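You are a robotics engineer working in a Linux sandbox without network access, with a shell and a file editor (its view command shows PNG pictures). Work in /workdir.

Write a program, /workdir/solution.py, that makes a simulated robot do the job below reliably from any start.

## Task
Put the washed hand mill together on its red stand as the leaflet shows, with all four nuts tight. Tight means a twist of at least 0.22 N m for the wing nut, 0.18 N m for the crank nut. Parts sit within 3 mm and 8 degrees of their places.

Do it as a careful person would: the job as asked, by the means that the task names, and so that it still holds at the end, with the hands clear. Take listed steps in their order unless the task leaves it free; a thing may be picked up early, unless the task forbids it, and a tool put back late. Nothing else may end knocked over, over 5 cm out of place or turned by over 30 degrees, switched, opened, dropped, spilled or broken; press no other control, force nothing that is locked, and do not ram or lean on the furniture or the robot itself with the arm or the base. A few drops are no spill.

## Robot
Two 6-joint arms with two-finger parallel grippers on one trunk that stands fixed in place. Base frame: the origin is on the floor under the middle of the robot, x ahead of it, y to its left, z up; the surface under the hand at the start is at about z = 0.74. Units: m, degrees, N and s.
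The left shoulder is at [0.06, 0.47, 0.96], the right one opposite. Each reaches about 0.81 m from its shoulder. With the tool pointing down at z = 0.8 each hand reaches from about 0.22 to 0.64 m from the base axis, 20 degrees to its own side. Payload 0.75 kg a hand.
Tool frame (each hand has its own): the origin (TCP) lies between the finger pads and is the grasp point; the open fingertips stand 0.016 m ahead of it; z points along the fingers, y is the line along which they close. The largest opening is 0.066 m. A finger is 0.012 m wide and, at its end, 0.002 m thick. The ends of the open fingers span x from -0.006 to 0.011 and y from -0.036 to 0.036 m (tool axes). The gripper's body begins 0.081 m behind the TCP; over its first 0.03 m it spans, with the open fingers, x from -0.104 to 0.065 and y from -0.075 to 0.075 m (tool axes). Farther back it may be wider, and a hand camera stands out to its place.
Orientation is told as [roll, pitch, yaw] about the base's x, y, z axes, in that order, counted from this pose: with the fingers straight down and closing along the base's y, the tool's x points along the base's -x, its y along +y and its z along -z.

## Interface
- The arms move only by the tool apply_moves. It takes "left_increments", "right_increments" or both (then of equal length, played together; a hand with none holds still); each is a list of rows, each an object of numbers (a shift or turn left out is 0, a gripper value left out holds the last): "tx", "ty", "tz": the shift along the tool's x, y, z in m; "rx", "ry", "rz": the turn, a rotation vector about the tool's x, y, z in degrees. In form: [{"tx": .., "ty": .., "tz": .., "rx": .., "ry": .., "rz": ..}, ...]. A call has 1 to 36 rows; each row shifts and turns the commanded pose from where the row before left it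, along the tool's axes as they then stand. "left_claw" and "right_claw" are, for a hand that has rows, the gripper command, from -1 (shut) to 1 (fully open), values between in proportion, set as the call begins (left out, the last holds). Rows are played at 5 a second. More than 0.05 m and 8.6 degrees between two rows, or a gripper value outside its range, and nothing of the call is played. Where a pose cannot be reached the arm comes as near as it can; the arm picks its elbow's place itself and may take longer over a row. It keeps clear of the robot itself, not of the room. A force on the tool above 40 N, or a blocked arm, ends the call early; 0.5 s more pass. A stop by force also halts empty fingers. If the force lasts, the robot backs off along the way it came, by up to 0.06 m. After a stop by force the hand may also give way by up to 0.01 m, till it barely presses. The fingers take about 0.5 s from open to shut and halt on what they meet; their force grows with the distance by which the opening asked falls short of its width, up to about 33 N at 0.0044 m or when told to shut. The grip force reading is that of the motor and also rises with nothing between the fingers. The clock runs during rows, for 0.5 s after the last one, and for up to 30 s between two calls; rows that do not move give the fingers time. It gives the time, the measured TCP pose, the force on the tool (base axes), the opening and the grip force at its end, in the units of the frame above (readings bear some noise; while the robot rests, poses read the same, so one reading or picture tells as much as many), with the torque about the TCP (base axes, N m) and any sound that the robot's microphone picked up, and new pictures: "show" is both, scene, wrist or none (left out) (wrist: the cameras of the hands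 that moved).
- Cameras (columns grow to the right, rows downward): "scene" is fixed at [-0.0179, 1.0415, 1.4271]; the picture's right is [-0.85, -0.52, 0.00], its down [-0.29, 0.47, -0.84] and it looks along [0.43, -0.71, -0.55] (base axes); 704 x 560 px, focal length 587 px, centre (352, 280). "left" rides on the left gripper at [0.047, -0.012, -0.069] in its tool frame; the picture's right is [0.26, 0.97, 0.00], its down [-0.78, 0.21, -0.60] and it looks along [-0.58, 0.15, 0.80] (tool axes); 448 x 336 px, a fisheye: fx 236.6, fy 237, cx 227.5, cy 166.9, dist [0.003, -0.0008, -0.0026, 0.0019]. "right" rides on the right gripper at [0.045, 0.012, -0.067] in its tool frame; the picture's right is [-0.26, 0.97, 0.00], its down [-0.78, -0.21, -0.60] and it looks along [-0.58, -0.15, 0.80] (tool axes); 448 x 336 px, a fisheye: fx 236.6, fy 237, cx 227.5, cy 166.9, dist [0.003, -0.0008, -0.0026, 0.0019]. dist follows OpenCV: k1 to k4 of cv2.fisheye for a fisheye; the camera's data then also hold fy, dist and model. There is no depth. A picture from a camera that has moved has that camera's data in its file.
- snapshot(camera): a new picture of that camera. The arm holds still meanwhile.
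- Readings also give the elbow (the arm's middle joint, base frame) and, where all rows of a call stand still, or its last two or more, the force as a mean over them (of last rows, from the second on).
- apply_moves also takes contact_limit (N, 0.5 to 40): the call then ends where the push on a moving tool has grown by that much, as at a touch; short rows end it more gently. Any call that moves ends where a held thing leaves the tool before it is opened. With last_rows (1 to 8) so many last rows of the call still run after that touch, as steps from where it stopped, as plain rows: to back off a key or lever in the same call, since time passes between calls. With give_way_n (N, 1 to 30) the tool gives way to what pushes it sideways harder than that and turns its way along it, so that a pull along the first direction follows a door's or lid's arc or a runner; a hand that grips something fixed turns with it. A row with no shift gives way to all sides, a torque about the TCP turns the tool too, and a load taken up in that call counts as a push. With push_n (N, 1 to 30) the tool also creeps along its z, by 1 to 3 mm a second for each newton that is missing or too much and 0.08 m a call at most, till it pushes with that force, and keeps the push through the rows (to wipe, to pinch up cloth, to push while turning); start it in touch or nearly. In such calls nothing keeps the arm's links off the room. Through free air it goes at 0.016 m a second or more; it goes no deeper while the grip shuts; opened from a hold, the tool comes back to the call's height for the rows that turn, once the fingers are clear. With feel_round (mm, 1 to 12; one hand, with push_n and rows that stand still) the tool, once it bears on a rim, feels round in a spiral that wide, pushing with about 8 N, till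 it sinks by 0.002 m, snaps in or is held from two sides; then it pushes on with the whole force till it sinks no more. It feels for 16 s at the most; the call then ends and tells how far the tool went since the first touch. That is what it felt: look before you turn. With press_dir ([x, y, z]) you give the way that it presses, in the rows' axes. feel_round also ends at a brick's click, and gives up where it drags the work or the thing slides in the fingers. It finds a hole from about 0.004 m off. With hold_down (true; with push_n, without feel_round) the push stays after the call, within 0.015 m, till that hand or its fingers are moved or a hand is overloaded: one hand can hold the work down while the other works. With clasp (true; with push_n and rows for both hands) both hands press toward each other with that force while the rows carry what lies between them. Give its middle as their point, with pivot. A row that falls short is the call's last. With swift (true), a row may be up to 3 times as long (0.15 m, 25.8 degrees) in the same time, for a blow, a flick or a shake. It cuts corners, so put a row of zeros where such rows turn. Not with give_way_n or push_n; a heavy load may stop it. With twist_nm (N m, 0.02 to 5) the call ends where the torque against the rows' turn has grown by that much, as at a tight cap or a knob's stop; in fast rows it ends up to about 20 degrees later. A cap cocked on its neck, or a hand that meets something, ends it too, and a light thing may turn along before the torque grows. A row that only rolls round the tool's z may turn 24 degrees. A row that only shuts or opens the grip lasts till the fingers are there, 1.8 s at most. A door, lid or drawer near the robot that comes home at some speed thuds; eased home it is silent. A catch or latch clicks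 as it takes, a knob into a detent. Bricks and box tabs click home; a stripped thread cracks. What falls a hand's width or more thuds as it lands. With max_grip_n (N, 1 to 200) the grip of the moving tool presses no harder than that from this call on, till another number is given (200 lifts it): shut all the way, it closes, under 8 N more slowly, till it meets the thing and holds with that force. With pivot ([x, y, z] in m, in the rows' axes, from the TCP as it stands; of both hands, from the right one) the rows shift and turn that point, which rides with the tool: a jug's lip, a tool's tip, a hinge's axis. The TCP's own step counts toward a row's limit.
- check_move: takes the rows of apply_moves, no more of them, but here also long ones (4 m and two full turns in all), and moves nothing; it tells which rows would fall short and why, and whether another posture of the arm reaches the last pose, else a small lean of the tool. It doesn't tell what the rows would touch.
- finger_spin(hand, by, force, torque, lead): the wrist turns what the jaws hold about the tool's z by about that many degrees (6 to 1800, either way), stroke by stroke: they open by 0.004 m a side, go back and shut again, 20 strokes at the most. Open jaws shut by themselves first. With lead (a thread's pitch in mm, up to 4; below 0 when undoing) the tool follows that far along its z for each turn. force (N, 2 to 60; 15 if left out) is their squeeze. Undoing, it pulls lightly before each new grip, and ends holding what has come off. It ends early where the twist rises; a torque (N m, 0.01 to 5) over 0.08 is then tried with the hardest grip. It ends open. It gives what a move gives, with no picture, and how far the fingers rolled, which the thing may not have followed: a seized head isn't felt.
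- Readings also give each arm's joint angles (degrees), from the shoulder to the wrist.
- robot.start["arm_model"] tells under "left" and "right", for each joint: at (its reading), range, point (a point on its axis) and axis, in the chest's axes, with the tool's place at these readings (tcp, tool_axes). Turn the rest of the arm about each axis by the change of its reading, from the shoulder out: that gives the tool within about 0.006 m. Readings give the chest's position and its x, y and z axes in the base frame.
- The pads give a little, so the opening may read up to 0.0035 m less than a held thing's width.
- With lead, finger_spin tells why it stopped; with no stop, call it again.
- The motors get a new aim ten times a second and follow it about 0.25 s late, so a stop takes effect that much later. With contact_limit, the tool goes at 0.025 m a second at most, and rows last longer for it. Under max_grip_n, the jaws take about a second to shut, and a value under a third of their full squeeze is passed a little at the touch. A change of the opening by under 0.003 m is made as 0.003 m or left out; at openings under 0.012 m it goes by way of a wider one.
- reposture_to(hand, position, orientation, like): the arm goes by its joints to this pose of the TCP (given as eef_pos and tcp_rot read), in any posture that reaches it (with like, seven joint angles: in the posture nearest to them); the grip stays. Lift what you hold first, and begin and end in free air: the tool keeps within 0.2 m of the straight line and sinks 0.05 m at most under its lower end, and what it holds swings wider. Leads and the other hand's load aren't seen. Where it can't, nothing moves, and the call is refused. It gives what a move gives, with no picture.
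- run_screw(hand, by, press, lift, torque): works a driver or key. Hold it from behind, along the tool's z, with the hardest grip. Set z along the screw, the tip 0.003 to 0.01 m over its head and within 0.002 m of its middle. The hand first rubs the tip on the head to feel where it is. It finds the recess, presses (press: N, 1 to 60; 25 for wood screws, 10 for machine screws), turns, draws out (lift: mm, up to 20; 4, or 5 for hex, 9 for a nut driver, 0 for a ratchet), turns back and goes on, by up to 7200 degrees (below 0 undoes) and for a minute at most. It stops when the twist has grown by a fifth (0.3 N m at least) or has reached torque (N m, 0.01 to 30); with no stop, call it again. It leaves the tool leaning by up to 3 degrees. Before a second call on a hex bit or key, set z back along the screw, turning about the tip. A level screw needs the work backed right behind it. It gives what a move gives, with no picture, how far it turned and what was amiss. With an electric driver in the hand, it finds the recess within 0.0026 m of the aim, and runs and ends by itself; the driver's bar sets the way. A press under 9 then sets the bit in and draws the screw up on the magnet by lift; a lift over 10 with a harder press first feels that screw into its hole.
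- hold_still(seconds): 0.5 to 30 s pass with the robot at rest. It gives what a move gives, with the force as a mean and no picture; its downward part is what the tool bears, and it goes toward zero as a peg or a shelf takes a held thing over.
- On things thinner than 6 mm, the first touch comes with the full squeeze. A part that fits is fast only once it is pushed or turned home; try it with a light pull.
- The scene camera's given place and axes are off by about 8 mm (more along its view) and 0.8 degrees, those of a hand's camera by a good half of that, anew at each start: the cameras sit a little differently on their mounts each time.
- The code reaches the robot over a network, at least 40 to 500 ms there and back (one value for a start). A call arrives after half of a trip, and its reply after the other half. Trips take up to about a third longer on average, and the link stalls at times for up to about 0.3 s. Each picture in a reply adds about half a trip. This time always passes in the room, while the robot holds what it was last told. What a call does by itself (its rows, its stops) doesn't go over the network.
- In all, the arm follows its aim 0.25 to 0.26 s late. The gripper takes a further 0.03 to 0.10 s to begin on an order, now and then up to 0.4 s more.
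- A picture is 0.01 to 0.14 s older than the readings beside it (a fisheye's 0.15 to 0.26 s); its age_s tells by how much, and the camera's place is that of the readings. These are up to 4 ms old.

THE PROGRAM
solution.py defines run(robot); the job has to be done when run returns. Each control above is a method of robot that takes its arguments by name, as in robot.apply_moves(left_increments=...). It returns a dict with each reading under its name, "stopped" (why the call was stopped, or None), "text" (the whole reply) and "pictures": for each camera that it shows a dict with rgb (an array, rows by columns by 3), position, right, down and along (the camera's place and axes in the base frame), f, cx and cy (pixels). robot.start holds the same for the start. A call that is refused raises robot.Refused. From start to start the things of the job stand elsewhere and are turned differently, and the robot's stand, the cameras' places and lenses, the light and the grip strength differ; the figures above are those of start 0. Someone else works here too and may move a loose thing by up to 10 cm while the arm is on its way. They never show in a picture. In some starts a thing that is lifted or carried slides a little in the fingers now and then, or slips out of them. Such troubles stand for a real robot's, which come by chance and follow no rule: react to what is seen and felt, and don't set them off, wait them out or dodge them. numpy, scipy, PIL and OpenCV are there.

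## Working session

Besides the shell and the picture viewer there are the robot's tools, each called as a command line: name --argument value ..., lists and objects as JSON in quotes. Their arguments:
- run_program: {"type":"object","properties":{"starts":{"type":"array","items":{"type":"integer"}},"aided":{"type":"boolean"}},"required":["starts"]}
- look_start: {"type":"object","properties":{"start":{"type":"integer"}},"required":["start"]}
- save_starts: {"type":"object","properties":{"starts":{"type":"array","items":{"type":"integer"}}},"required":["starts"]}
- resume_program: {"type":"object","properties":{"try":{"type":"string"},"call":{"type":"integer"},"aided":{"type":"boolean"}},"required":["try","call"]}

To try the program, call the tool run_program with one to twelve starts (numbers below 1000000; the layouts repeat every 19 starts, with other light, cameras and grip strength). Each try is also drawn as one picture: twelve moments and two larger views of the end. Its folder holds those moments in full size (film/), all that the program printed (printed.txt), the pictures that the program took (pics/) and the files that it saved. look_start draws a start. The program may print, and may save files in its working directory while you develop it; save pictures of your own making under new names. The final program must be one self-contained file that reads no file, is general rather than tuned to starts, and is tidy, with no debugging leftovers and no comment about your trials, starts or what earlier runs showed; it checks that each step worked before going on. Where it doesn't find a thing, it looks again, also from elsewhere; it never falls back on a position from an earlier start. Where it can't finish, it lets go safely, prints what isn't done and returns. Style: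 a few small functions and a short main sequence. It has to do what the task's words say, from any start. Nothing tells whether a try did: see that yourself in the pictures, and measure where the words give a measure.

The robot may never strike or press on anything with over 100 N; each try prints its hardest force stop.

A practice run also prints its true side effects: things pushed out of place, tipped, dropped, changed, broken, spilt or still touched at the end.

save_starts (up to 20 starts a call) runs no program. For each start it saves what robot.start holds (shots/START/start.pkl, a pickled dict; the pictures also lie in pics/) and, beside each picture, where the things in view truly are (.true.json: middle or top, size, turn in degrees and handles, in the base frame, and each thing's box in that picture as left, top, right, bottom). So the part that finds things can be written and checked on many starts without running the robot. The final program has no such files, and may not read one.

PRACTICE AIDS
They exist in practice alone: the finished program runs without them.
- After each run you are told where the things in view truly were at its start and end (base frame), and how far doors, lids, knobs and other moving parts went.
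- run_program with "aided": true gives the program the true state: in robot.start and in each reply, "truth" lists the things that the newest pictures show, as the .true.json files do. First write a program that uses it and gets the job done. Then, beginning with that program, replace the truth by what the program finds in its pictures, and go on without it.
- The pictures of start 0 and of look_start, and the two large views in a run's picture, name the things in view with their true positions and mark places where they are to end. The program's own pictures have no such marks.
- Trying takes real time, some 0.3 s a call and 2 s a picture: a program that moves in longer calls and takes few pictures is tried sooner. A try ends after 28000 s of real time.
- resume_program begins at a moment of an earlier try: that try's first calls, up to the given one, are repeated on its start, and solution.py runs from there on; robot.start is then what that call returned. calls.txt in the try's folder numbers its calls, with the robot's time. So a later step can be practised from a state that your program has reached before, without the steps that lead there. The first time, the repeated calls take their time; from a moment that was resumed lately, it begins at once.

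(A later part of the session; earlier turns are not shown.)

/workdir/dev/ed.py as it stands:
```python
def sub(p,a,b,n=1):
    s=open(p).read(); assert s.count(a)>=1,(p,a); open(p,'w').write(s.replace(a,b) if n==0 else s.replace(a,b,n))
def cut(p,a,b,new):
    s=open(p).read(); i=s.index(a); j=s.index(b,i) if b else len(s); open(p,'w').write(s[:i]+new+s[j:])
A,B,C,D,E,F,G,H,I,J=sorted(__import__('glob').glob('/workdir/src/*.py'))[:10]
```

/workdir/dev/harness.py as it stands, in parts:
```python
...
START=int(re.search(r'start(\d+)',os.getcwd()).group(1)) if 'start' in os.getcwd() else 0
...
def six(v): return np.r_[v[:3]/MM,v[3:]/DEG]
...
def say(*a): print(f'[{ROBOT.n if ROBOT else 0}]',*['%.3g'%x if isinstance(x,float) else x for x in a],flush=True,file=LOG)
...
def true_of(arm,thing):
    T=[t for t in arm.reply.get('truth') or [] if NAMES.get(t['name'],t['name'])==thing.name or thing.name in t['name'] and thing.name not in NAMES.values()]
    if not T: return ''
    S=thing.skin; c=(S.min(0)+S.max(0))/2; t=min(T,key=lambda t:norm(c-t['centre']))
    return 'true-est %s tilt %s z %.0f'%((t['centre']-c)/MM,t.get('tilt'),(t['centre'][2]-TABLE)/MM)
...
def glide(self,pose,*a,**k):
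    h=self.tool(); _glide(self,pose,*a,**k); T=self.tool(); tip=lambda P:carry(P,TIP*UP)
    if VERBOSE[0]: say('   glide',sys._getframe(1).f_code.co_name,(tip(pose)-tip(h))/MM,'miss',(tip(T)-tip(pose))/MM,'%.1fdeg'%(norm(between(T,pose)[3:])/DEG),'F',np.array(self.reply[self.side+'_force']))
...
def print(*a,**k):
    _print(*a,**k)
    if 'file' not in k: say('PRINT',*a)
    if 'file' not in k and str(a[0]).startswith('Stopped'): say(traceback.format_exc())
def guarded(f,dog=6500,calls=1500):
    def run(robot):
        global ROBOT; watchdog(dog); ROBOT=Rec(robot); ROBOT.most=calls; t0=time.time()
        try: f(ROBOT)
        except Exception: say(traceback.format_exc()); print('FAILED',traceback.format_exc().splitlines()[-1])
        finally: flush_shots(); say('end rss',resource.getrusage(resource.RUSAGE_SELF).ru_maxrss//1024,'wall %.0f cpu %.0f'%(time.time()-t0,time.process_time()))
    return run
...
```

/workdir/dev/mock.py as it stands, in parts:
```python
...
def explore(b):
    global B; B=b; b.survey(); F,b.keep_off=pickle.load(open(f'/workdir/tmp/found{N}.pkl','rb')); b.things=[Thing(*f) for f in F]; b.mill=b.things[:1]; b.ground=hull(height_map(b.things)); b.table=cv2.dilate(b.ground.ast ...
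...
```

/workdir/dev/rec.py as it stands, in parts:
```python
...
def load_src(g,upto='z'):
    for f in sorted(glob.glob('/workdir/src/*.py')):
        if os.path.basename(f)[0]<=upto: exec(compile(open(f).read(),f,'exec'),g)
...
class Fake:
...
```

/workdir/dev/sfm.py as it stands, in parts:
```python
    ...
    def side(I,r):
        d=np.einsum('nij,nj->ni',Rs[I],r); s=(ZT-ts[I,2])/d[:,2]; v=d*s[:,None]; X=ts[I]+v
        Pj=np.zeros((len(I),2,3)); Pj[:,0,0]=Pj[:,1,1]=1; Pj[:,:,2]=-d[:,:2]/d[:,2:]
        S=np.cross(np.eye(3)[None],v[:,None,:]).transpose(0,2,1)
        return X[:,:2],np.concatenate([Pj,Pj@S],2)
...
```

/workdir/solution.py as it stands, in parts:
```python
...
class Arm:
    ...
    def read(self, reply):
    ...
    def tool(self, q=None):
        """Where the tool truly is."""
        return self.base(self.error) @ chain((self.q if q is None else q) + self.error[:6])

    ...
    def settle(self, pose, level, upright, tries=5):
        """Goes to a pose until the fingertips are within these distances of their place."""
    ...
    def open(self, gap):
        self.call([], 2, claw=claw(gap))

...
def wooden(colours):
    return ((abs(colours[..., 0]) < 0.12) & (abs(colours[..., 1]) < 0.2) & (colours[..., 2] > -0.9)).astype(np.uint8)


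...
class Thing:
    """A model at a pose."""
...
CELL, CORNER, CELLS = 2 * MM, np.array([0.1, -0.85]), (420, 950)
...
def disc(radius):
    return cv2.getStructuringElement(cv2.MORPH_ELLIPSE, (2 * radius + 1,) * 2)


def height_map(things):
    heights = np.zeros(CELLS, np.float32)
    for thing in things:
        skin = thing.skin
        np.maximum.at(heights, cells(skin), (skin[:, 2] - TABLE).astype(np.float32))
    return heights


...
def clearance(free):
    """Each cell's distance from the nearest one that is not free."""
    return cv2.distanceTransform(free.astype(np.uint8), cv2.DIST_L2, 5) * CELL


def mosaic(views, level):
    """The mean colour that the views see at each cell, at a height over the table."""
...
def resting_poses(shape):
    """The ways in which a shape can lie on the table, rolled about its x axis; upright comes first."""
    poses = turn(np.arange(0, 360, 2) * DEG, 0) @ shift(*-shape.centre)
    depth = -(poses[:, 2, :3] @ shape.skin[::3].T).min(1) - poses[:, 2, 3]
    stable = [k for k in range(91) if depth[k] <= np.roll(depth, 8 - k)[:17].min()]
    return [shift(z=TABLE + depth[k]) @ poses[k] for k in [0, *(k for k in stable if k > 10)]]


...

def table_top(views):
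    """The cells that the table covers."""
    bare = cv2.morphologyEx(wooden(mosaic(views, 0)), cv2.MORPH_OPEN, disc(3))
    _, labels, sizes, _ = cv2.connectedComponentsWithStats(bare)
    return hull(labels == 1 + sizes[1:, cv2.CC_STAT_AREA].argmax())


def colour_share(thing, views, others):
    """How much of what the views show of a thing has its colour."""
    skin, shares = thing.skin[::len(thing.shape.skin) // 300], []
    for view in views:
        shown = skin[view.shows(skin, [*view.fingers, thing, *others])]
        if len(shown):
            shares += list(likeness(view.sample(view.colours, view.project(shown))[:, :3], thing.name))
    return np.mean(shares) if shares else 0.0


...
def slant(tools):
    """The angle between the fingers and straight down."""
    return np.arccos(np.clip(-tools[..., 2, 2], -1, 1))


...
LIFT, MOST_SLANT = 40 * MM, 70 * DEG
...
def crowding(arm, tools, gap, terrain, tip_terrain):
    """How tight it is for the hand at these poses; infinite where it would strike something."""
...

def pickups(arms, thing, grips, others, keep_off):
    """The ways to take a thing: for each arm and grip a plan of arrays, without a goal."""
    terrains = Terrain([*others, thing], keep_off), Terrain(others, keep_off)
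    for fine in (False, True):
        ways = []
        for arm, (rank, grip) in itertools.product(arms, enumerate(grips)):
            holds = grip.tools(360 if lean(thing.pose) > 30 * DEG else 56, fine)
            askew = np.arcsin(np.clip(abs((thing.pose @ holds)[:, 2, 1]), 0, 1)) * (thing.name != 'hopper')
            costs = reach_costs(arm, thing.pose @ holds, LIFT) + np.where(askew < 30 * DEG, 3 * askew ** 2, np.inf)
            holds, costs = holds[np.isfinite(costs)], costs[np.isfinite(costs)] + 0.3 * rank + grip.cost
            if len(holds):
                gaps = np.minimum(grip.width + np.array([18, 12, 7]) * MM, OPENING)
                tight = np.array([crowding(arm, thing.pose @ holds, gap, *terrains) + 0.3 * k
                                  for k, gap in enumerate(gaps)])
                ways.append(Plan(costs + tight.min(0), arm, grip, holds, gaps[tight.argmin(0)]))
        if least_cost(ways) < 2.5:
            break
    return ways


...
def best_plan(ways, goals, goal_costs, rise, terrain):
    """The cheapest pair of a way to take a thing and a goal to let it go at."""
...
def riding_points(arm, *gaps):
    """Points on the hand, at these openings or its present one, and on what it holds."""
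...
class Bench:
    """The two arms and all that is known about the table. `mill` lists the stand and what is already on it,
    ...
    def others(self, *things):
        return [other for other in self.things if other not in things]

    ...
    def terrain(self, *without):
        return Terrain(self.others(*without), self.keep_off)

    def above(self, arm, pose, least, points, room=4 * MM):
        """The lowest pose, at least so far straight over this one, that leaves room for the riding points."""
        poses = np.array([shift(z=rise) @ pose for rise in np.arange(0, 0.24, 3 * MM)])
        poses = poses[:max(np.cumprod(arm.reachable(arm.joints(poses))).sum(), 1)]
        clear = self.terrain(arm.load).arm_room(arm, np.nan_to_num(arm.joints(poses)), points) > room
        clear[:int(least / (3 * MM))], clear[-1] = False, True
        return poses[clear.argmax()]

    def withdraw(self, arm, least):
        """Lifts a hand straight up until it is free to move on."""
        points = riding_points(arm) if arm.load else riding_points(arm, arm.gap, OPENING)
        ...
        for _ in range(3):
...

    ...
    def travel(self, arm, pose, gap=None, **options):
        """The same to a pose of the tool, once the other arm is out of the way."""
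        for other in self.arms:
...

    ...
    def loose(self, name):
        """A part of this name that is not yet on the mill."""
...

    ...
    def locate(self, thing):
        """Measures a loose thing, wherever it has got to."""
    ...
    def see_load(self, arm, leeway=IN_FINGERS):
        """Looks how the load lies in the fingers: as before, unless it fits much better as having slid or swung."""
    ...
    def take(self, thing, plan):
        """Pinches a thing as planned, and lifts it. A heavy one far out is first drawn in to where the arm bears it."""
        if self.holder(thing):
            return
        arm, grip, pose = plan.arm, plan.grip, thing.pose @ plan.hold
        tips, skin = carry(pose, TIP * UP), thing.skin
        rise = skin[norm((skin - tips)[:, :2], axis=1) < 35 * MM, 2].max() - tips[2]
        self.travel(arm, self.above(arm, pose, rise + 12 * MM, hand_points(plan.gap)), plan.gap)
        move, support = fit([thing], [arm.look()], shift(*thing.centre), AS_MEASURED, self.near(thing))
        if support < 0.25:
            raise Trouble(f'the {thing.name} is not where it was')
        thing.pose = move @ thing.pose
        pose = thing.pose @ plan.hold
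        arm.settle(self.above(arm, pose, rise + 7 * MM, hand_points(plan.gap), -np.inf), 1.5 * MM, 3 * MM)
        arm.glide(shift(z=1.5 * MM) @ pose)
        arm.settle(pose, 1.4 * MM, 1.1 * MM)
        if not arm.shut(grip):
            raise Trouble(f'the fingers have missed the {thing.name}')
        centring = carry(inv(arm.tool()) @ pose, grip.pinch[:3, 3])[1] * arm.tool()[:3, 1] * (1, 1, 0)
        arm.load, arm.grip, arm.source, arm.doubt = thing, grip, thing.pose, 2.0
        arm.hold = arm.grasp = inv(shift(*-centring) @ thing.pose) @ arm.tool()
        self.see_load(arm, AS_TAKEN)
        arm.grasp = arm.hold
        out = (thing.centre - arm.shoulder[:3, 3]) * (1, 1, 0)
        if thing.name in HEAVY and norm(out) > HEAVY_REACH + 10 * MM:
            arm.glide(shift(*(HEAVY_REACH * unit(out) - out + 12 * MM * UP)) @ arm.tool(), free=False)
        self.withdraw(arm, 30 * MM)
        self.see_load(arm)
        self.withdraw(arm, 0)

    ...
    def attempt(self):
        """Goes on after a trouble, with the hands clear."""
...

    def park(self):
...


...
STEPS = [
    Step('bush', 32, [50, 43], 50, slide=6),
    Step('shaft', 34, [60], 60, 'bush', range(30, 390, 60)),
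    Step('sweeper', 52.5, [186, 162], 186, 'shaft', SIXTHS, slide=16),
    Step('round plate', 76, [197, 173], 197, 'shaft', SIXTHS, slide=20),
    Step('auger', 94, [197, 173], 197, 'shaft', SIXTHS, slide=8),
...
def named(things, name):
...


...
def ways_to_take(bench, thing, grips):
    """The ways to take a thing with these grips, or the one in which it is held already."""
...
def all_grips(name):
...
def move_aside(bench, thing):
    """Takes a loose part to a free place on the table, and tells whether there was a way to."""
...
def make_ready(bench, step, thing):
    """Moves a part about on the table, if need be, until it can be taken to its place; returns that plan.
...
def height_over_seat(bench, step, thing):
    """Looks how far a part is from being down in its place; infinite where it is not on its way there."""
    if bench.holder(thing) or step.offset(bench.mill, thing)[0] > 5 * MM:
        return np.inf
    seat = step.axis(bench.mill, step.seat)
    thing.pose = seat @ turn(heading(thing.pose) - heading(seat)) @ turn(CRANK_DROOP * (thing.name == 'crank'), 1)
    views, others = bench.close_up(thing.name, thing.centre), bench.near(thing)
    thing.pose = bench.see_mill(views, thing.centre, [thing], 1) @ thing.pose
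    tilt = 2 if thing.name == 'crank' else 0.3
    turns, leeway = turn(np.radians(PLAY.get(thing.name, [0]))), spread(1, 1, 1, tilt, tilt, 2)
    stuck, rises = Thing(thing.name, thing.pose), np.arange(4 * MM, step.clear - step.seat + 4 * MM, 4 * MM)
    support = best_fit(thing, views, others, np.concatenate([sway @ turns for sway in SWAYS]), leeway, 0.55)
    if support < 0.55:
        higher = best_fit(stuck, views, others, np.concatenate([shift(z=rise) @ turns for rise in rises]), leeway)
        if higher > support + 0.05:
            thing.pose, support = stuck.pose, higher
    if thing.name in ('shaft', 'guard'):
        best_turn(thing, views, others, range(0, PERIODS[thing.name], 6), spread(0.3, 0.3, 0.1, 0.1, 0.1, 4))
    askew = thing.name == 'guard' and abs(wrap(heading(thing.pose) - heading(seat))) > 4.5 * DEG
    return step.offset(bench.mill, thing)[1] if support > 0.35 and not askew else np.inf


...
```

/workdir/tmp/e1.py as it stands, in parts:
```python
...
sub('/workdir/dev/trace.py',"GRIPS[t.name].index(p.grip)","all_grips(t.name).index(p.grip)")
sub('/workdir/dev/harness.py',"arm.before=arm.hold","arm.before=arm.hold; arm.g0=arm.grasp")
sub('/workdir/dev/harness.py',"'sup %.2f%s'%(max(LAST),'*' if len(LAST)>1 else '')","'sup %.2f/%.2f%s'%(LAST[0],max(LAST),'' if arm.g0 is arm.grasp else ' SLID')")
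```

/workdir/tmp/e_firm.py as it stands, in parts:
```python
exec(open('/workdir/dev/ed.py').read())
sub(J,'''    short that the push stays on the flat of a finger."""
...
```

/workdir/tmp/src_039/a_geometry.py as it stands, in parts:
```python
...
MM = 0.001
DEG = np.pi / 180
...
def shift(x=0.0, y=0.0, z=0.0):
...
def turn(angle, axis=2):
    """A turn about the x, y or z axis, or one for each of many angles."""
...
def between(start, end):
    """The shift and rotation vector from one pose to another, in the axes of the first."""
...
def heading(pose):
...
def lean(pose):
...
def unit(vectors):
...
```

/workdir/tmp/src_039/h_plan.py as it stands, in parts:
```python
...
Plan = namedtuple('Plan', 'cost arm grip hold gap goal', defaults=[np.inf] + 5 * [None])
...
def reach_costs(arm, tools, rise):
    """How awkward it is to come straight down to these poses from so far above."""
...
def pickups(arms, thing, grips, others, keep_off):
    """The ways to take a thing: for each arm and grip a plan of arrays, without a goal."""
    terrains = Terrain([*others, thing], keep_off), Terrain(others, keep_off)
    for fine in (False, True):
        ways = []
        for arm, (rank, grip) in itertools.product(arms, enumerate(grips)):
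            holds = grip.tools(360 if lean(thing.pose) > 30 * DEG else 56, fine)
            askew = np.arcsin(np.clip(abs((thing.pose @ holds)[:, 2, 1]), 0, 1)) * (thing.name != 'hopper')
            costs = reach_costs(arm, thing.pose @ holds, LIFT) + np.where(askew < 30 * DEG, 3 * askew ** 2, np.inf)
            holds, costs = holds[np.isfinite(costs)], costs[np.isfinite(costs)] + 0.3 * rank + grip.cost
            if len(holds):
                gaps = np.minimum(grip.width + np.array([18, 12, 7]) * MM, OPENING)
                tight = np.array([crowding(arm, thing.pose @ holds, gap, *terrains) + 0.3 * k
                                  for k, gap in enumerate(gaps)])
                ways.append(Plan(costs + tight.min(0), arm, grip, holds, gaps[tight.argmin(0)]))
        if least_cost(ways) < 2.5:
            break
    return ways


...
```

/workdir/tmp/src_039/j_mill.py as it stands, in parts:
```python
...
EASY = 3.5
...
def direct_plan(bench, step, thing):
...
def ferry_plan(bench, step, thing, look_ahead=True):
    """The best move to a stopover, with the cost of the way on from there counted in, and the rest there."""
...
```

View /workdir/tmp/sheet.jpg

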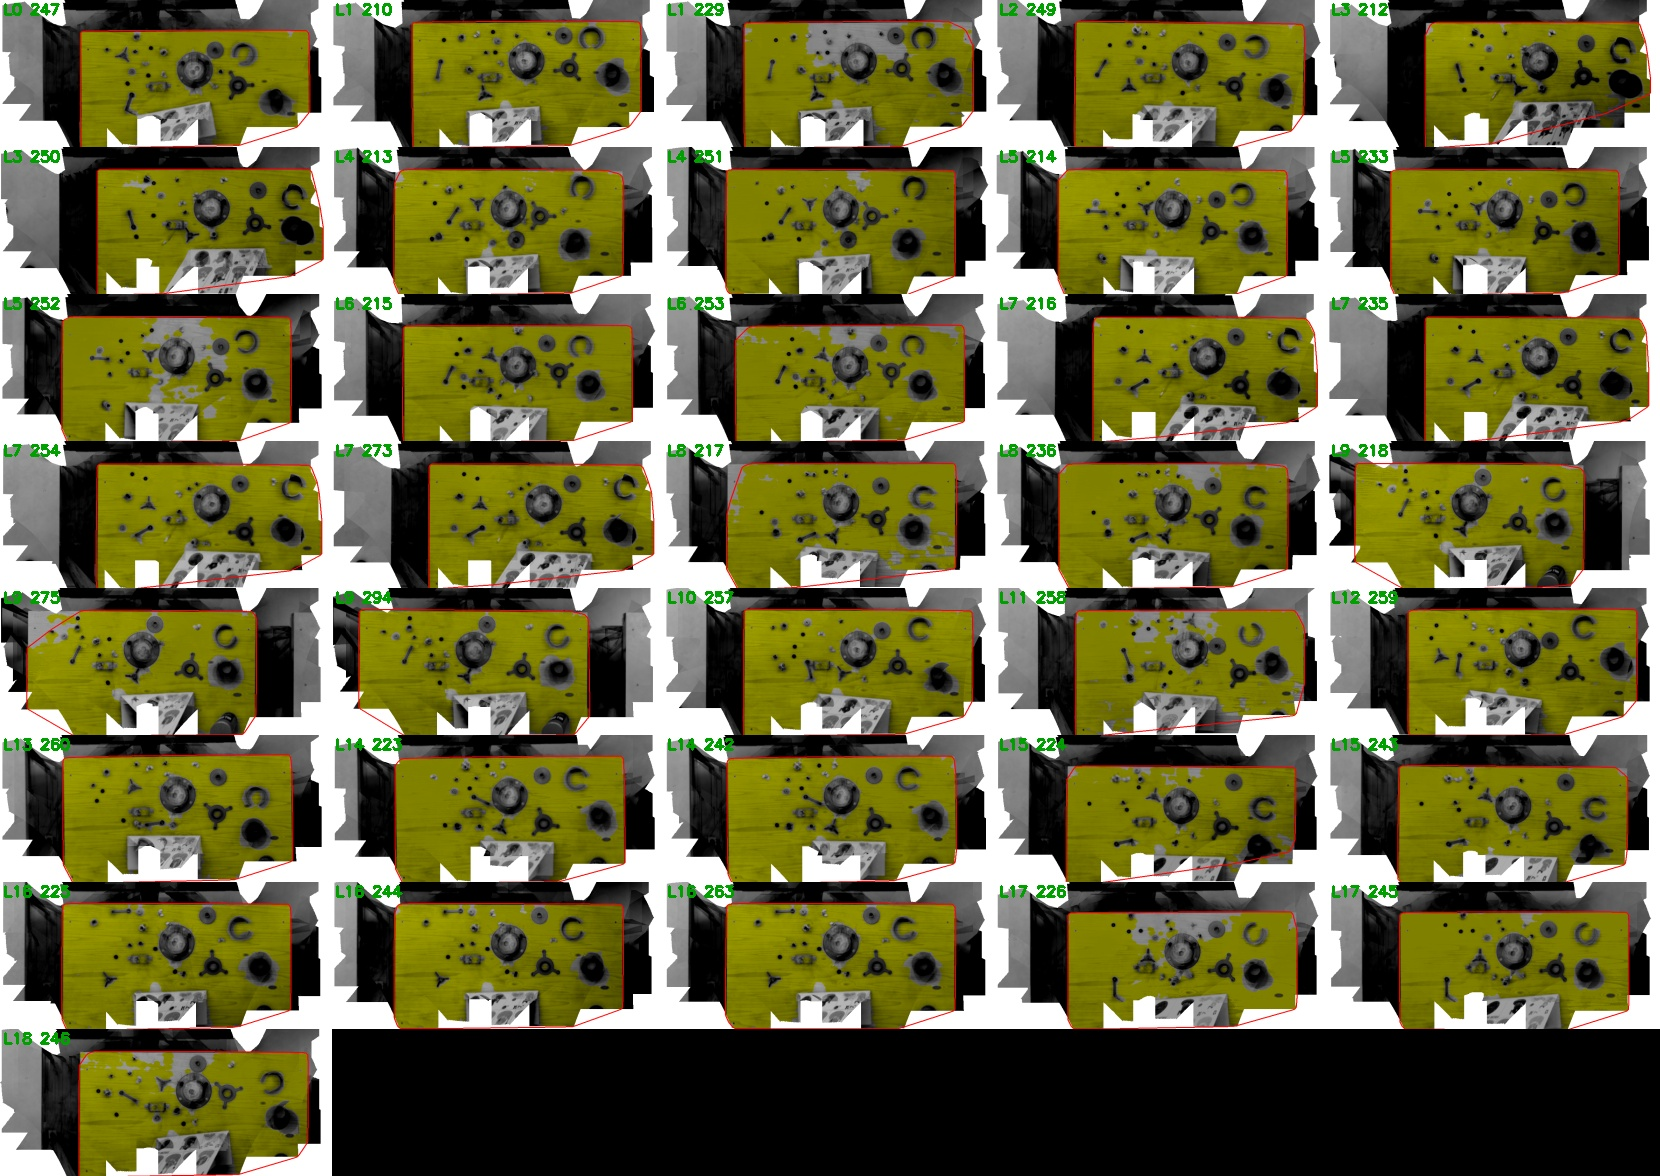

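```bash
cd /workdir && cat > tmp/e9.py <<'E'
exec(open('/workdir/dev/ed.py').read())
cut(G,'def table_top(views):','def colour_share','''def table_top(views):
    """The cells in the large patches of bare table."""
    bare = cv2.morphologyEx(wooden(mosaic(views, 0) * (2.5, 2.2, 1.6)), cv2.MORPH_OPEN, disc(6))
    _, labels, sizes, _ = cv2.connectedComponentsWithStats(bare)
    return (bare > 0) & (sizes[labels, cv2.CC_STAT_AREA] > 5000)


''')
sub(J,"heading(seat))) > 4.5 * DEG","heading(seat))) > 6 * DEG")
sub(H,'''def pickups(arms''','''def entered_sideways(thing):
    """Whether the fingers cannot come straight down on a thing: so it is with a hopper on its side."""
    return thing.name == 'hopper' and lean(thing.pose) > 30 * DEG


def before_rim(thing, tools):
    """The poses from which the fingers slide along a thing's wall to these ones, if they have to."""
    axis, closing, tools = thing.pose[:3, 2], tools[..., :3, 1], tools.copy()
    if entered_sideways(thing):
        tools[..., :3, 3] += 24 * MM * unit(axis - (closing @ axis)[..., None] * closing)
    return tools


def pickups(arms''')
sub(H,'''                                  for k, gap in enumerate(gaps)])
''','''                                  for k, gap in enumerate(gaps)])
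                if entered_sideways(thing):
                    tight += crowding(arm, before_rim(thing, thing.pose @ holds), gaps[0], *terrains)
''')
sub(I,"arm, grip, pose = plan.arm, plan.grip, thing.pose @ plan.hold","arm, grip, pose = plan.arm, plan.grip, before_rim(thing, thing.pose @ plan.hold)")
sub(I,'''        pose = thing.pose @ plan.hold
        arm.settle(self.above''','''        pose = before_rim(thing, thing.pose @ plan.hold)
        arm.settle(self.above''')
sub(I,'''        arm.settle(pose, 1.4 * MM, 1.1 * MM)
''','''        if entered_sideways(thing):
            arm.settle(pose, 2 * MM, 2 * MM)
            arm.glide(thing.pose @ plan.hold)
        arm.settle(thing.pose @ plan.hold, 1.4 * MM, 1.1 * MM)
''')
E
python3 tmp/e9.py; grep -n -A3 "def unit" src/a_geometry.py; awk 'length>120' src/*.py
cat > dev/hop.py <<'E'
exec(open('/workdir/dev/harness.py').read())
def lay(b,h,rng):
    b.locate(h); ways=ways_to_take(b,h,all_grips('hopper')); rest=resting_poses(h.shape)[1]
    room=clearance((np.maximum(height_map(b.others(h)),b.keep_off)==0)&b.table)
    free=np.argwhere(((room>62*MM)&(X>0.36)&(X<0.66)&(Y>b.mill[0].pose[1,3])&(Y<b.mill[0].pose[1,3]+0.45))[::10,::10])*10
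    goals=np.array([shift(*(CORNER+c*CELL))@turn(rng.uniform(0,6.28))@rest@turn(r*DEG) for c in free[rng.integers(len(free),size=25)] for r in range(0,360,30)])
    plan=best_plan(ways,goals,rng.uniform(0,12,len(goals)),LIFT,b.terrain(h)); say('LAY',plan.cost,plan.goal[:2,3]/MM,'mouth %.0f'%(np.arctan2(plan.goal[1,2],plan.goal[0,2])/DEG))
    b.take(h,plan); arm=plan.arm
    b.travel(arm,b.above(arm,plan.goal@arm.hold,25*MM,riding_points(arm))); b.see_load(arm)
    arm.glide(shift(z=4*MM)@plan.goal@arm.hold); arm.glide(shift(z=-1*MM)@plan.goal@arm.hold,free=False); arm.open(20*MM)
    h.pose,arm.load=plan.goal,None; arm.glide(before_rim(h,arm.tool())); b.withdraw(arm,30*MM)
def test(robot):
    rng=np.random.default_rng(START); b=Bench(robot); b.park(); b.explore(); h=b.loose('hopper'); step=named(STEPS,'hopper')
    for s in STEPS[:STEPS.index(step)]:
        t=Thing(s.name,s.goals(b.mill)[0][0]); b.mill.append(t); b.things.append(t)
    for k in range(3):
        with b.attempt(): lay(b,h,rng)
        for _ in range(3):
            with b.attempt():
                plan=make_ready(b,step,h); arm=plan.arm; T=h.pose@plan.hold
                say('PLAN lean %.0f slant %.0f askew %.0f goalslant %.0f cost %.1f'%(lean(h.pose)/DEG,slant(T)/DEG,np.arcsin(abs(T[2,1]))/DEG,slant(plan.goal@plan.hold)/DEG,plan.cost))
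                b.take(h,plan); entry=shift(z=step.clear-step.seat)@plan.goal@arm.hold
                b.travel(arm,b.above(arm,entry,12*MM,riding_points(arm))); b.see_load(arm)
                P=inv(arm.grip.pinch); say('OVER lean %.1f'%(lean(h.pose)/DEG),six(between(inv(P),inv(arm.hold)@plan.hold@inv(P))),true_of(arm,h))
                break
    with b.attempt(): move_aside(b,h)
    with b.attempt(): b.locate(h); say('END lean %.0f'%(lean(h.pose)/DEG))
run=guarded(test,900,330)
E
echo "exec(open('/workdir/dev/hop.py').read())" > solution.py
cat dev/mock.py | head -60
```

```text
89:def unit(vectors):
90-    return vectors / (norm(vectors, axis=-1, keepdims=True) + 1e-15)
# runs the whole job on a kinematic mock with perfect sight
exec(open('/workdir/dev/rec.py').read()); load_src(globals())
import traceback,resource
V='-v' in sys.argv
def say(*a):
    s=' '.join(map(str,a))
    if V: print(s,flush=True)
    elif s.startswith('=='): print('|',s[11:14],end=' ')
    elif s.startswith('ready'): print(s.split(') ')[1].replace(' g0','').replace('slide ','d'),end=' ')
    elif s.startswith('ferry'): print('f(%s %s)'%(s[6:9],' '.join(s.split(') ')[1].split()[:2])),end=' ')
    elif s.startswith('range'): print('r'+s[6:],end=' ')
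    elif s.startswith('wrench'): print('w'+s[7]+s.split()[-1],end=' ')
    elif 'twist' not in s: print('\n   ',s,end=' ')
exec(open('/workdir/dev/trace.py').read())
class Mock:
    Refused=ZeroDivisionError
    def __init__(s,n):
        s.start=pickle.load(open(f'/workdir/shots/{n}/start.pkl','rb'))
        s.A={h:Arm(s,h) for h in('left','right')}; s.P={h:chain(a.order) for h,a in s.A.items()}; s.n=s.pics=s.rows=0; s.gap={h:0.066 for h in s.A}; s.side={h:np.zeros(6) for h in s.A}
    def apply_moves(s,**k):
        s.n+=1; r=dict(s.start,stopped=None,text=''); s.pics+='show' in k
        for h in s.P:
            rows=k.get(h+'_increments',[]); assert len(rows)<=36 and (rows or h+'_claw' not in k)
            for w in rows:
                v=rowvec(w); assert np.isfinite(v).all() and norm(v[:3])<=0.05 and (norm(v[3:])<=8.6*DEG or norm(v[3:5])<1e-6 and abs(v[5])<=24*DEG),v
                s.P[h]=s.P[h]@motion(v); s.rows+=1
            if h+'_claw' in k: assert -1<=k[h+'_claw']<=1; s.gap[h]=(k[h+'_claw']+1)*0.033
            q=unchain(s.P[h]); q=q-lead(q-lead(q)); assert np.isfinite(q).all(),'nan order'
            T=s.A[h].shoulder@chain(q); r[h+'_eef_pos']=T[:3,3]; r[h+'_tcp_rot']=Rotation.from_matrix((T@turn(np.pi,1))[:3,:3]).as_euler('xyz',degrees=True)
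            q=np.degrees(q); q[[0,3,5]]*=-s.A[h].outward; r[h+'_joint angles']=np.insert(q,2,0); r[h+'_finger_gap']=s.gap[h]
        if k.get('twist_nm')==0.15 and len(rows:=k.get('left_increments') or k['right_increments'])>3 and abs(rows[0]['rz'])<7.1:
            s.slow=getattr(s,'slow',0)+1
            if s.slow%3==0: r['stopped']='twist'
        return r
_lead=lead; lead=lambda q,side=0:_lead(q)
def shut(a,g): a.call([],3,claw=claw(g.width)); return True
Arm.shut=shut; Arm.twist=lambda a:1.0
class View:
    def __init__(s,a): s.q=a.q; s.arm=a
fit=lambda *a,**k:(np.eye(4),0.7); weigh=lambda *a:0.7
def best_turn(t,v,o,d,*a):
    if t.name=='crank': t.pose=shift(*t.pose[:3,3])@turn(heading(B.mill[0].pose)+CRANK_HEADING+(0 if getattr(t,'k',0) else 2.5)); t.k=1
feel_tight_=feel_tight; feel_tight=lambda *a:feel_tight_(*a) or True
def height_over_seat(b,s,t):
    if s.offset(b.mill,t)[0]>5*MM: return np.inf
    assert len(b.close_up(t.name,t.centre))==2; return s.offset(b.mill,t)[1]
def explore(b):
    global B; B=b; b.survey(); F,b.keep_off=pickle.load(open(f'/workdir/tmp/found{N}.pkl','rb')); b.things=[Thing(*f) for f in F]; b.mill=b.things[:1]; b.ground=hull(height_map(b.things)); b.table=cv2.dilate(b.ground.astype(np.uint8),disc(10))>0
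Bench.explore=explore
Bench.search=lambda b,name,known,spot=None:Thing(name,shift(0.416,-0.124,TABLE))
for N in [int(a) for a in sys.argv[1:] if a.isdigit()]:
    t0=time.time(); m=Mock(N); print('start',N,end=': ')
    try: run(m)
    except Exception: traceback.print_exc()
    print('    calls',m.n,'pics',m.pics,'rows',m.rows,'%.0fs'%(time.time()-t0),'rss',resource.getrusage(resource.RUSAGE_SELF).ru_maxrss//1024,flush=True)
```

```bash
cd /workdir && cat > tmp/t4.py <<'E'
exec(open('/workdir/dev/rec.py').read()); load_src(globals())
st=[s for s in (pickle.load(open(f,'rb')) for f in glob.glob('/workdir/runs/037_start245/ck_*.pkl')) if s['tag']=='hopper'][0]
b=Bench(Fake(pickle.load(open('/workdir/shots/0/start.pkl','rb')))); b.things=[Thing(*t) for t in st['things']]; b.mill=[b.things[i] for i in st['mill']]; b.keep_off=st['keep_off']; b.ground=st['ground']; b.table=st['table']
for a,d in zip(b.arms,st['arms']): a.__dict__.update(d)
h=b.loose('hopper'); step=named(STEPS,'hopper'); R=resting_poses(h.shape); print([round(lean(r)/DEG) for r in R])
for xy in ((0.49,0.38),(0.55,0.52)):
  for yaw in range(0,360,45):
    t0=time.time(); h.pose=shift(*xy)@turn(yaw*DEG)@R[1]; p=direct_plan(b,step,h); f,rest=ferry_plan(b,step,h) if p.cost>EASY else (Plan(),None)
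    def d(p):
        if not np.isfinite(p.cost): return 'none'
        T=h.pose@p.hold; return 'cost %.1f slant %.0f askew %.0f tilt %.0f z %.0f'%(p.cost,slant(T)/DEG,np.arcsin(abs(T[2,1]))/DEG,slant(p.goal@p.hold)/DEG,T[2,3]/MM)
    print(xy,'mouth %.0f'%(np.arctan2(h.pose[1,2],h.pose[0,2])/DEG),d(p),'| ferry',d(f),rest is not None and round(lean(rest)/DEG),'%.0fs'%(time.time()-t0))
E
python3 tmp/t4.py
```

```text
[0, 72, 180]
(0.49, 0.38) mouth -90 cost 2.7 slant 36 askew 7 tilt 38 z 813 | ferry none False 0s
(0.49, 0.38) mouth -45 cost 2.5 slant 43 askew 41 tilt 32 z 840 | ferry none False 0s
(0.49, 0.38) mouth -0 cost 2.7 slant 34 askew 19 tilt 38 z 822 | ferry none False 0s
(0.49, 0.38) mouth 45 cost 2.2 slant 40 askew 31 tilt 32 z 832 | ferry none False 0s
(0.49, 0.38) mouth 90 cost 2.2 slant 40 askew 31 tilt 32 z 832 | ferry none False 0s
(0.49, 0.38) mouth 135 cost 2.2 slant 40 askew 31 tilt 32 z 832 | ferry none False 0s
(0.49, 0.38) mouth 180 cost 2.7 slant 48 askew 48 tilt 32 z 845 | ferry none False 0s
(0.49, 0.38) mouth -135 cost 2.2 slant 41 askew 19 tilt 32 z 821 | ferry none False 0s
(0.55, 0.52) mouth -90 cost 2.2 slant 40 askew 31 tilt 32 z 832 | ferry none False 0s
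(0.55, 0.52) mouth -45 cost 2.2 slant 41 askew 19 tilt 32 z 821 | ferry none False 0s
(0.55, 0.52) mouth -0 cost 8.0 slant 19 askew 11 tilt 53 z 816 | ferry cost 8.7 slant 17 askew 7 tilt 43 z 812 0 5s
(0.55, 0.52) mouth 45 cost 2.6 slant 36 askew 7 tilt 38 z 810 | ferry none False 0s
(0.55, 0.52) mouth 90 cost 2.2 slant 40 askew 31 tilt 32 z 832 | ferry none False 0s
(0.55, 0.52) mouth 135 cost 2.2 slant 40 askew 31 tilt 32 z 832 | ferry none False 0s
(0.55, 0.52) mouth 180 cost 2.7 slant 44 askew 7 tilt 32 z 809 | ferry none False 0s
(0.55, 0.52) mouth -135 cost 2.2 slant 40 askew 31 tilt 32 z 832 | ferry none False 0s/workdir/src/g_find.py:14: RuntimeWarning: invalid value encountered in cast
  return tuple(np.clip(((points[..., i] - CORNER[i]) / CELL + 0.5).astype(int), 0, CELLS[i] - 1) for i in (0, 1))
```

```bash
cd /workdir && cat > tmp/e9.py <<'E'
exec(open('/workdir/dev/ed.py').read())
sub(H,'''            holds, costs = holds[np.isfinite(costs)]''','''            if entered_sideways(thing):
                costs = np.maximum(costs, reach_costs(arm, before_rim(thing, thing.pose @ holds), LIFT))
            holds, costs = holds[np.isfinite(costs)]''')
E
python3 tmp/e9.py; python3 tmp/t4.py 2>&1 | tail -7
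```

```text
(0.55, 0.52) mouth -45 cost 2.4 slant 44 askew 7 tilt 32 z 809 | ferry none False 0s
(0.55, 0.52) mouth -0 cost 9.1 slant 17 askew 7 tilt 55 z 812 | ferry cost 9.9 slant 17 askew 7 tilt 43 z 812 0 4s
(0.55, 0.52) mouth 45 cost 2.7 slant 28 askew 7 tilt 45 z 811 | ferry none False 0s
(0.55, 0.52) mouth 90 cost 2.2 slant 40 askew 31 tilt 32 z 832 | ferry none False 0s
(0.55, 0.52) mouth 135 cost 2.2 slant 40 askew 31 tilt 32 z 832 | ferry none False 0s
(0.55, 0.52) mouth 180 cost 2.7 slant 44 askew 7 tilt 32 z 809 | ferry none False 0s
(0.55, 0.52) mouth -135 cost 2.2 slant 40 askew 31 tilt 32 z 832 | ferry none False 0s
```

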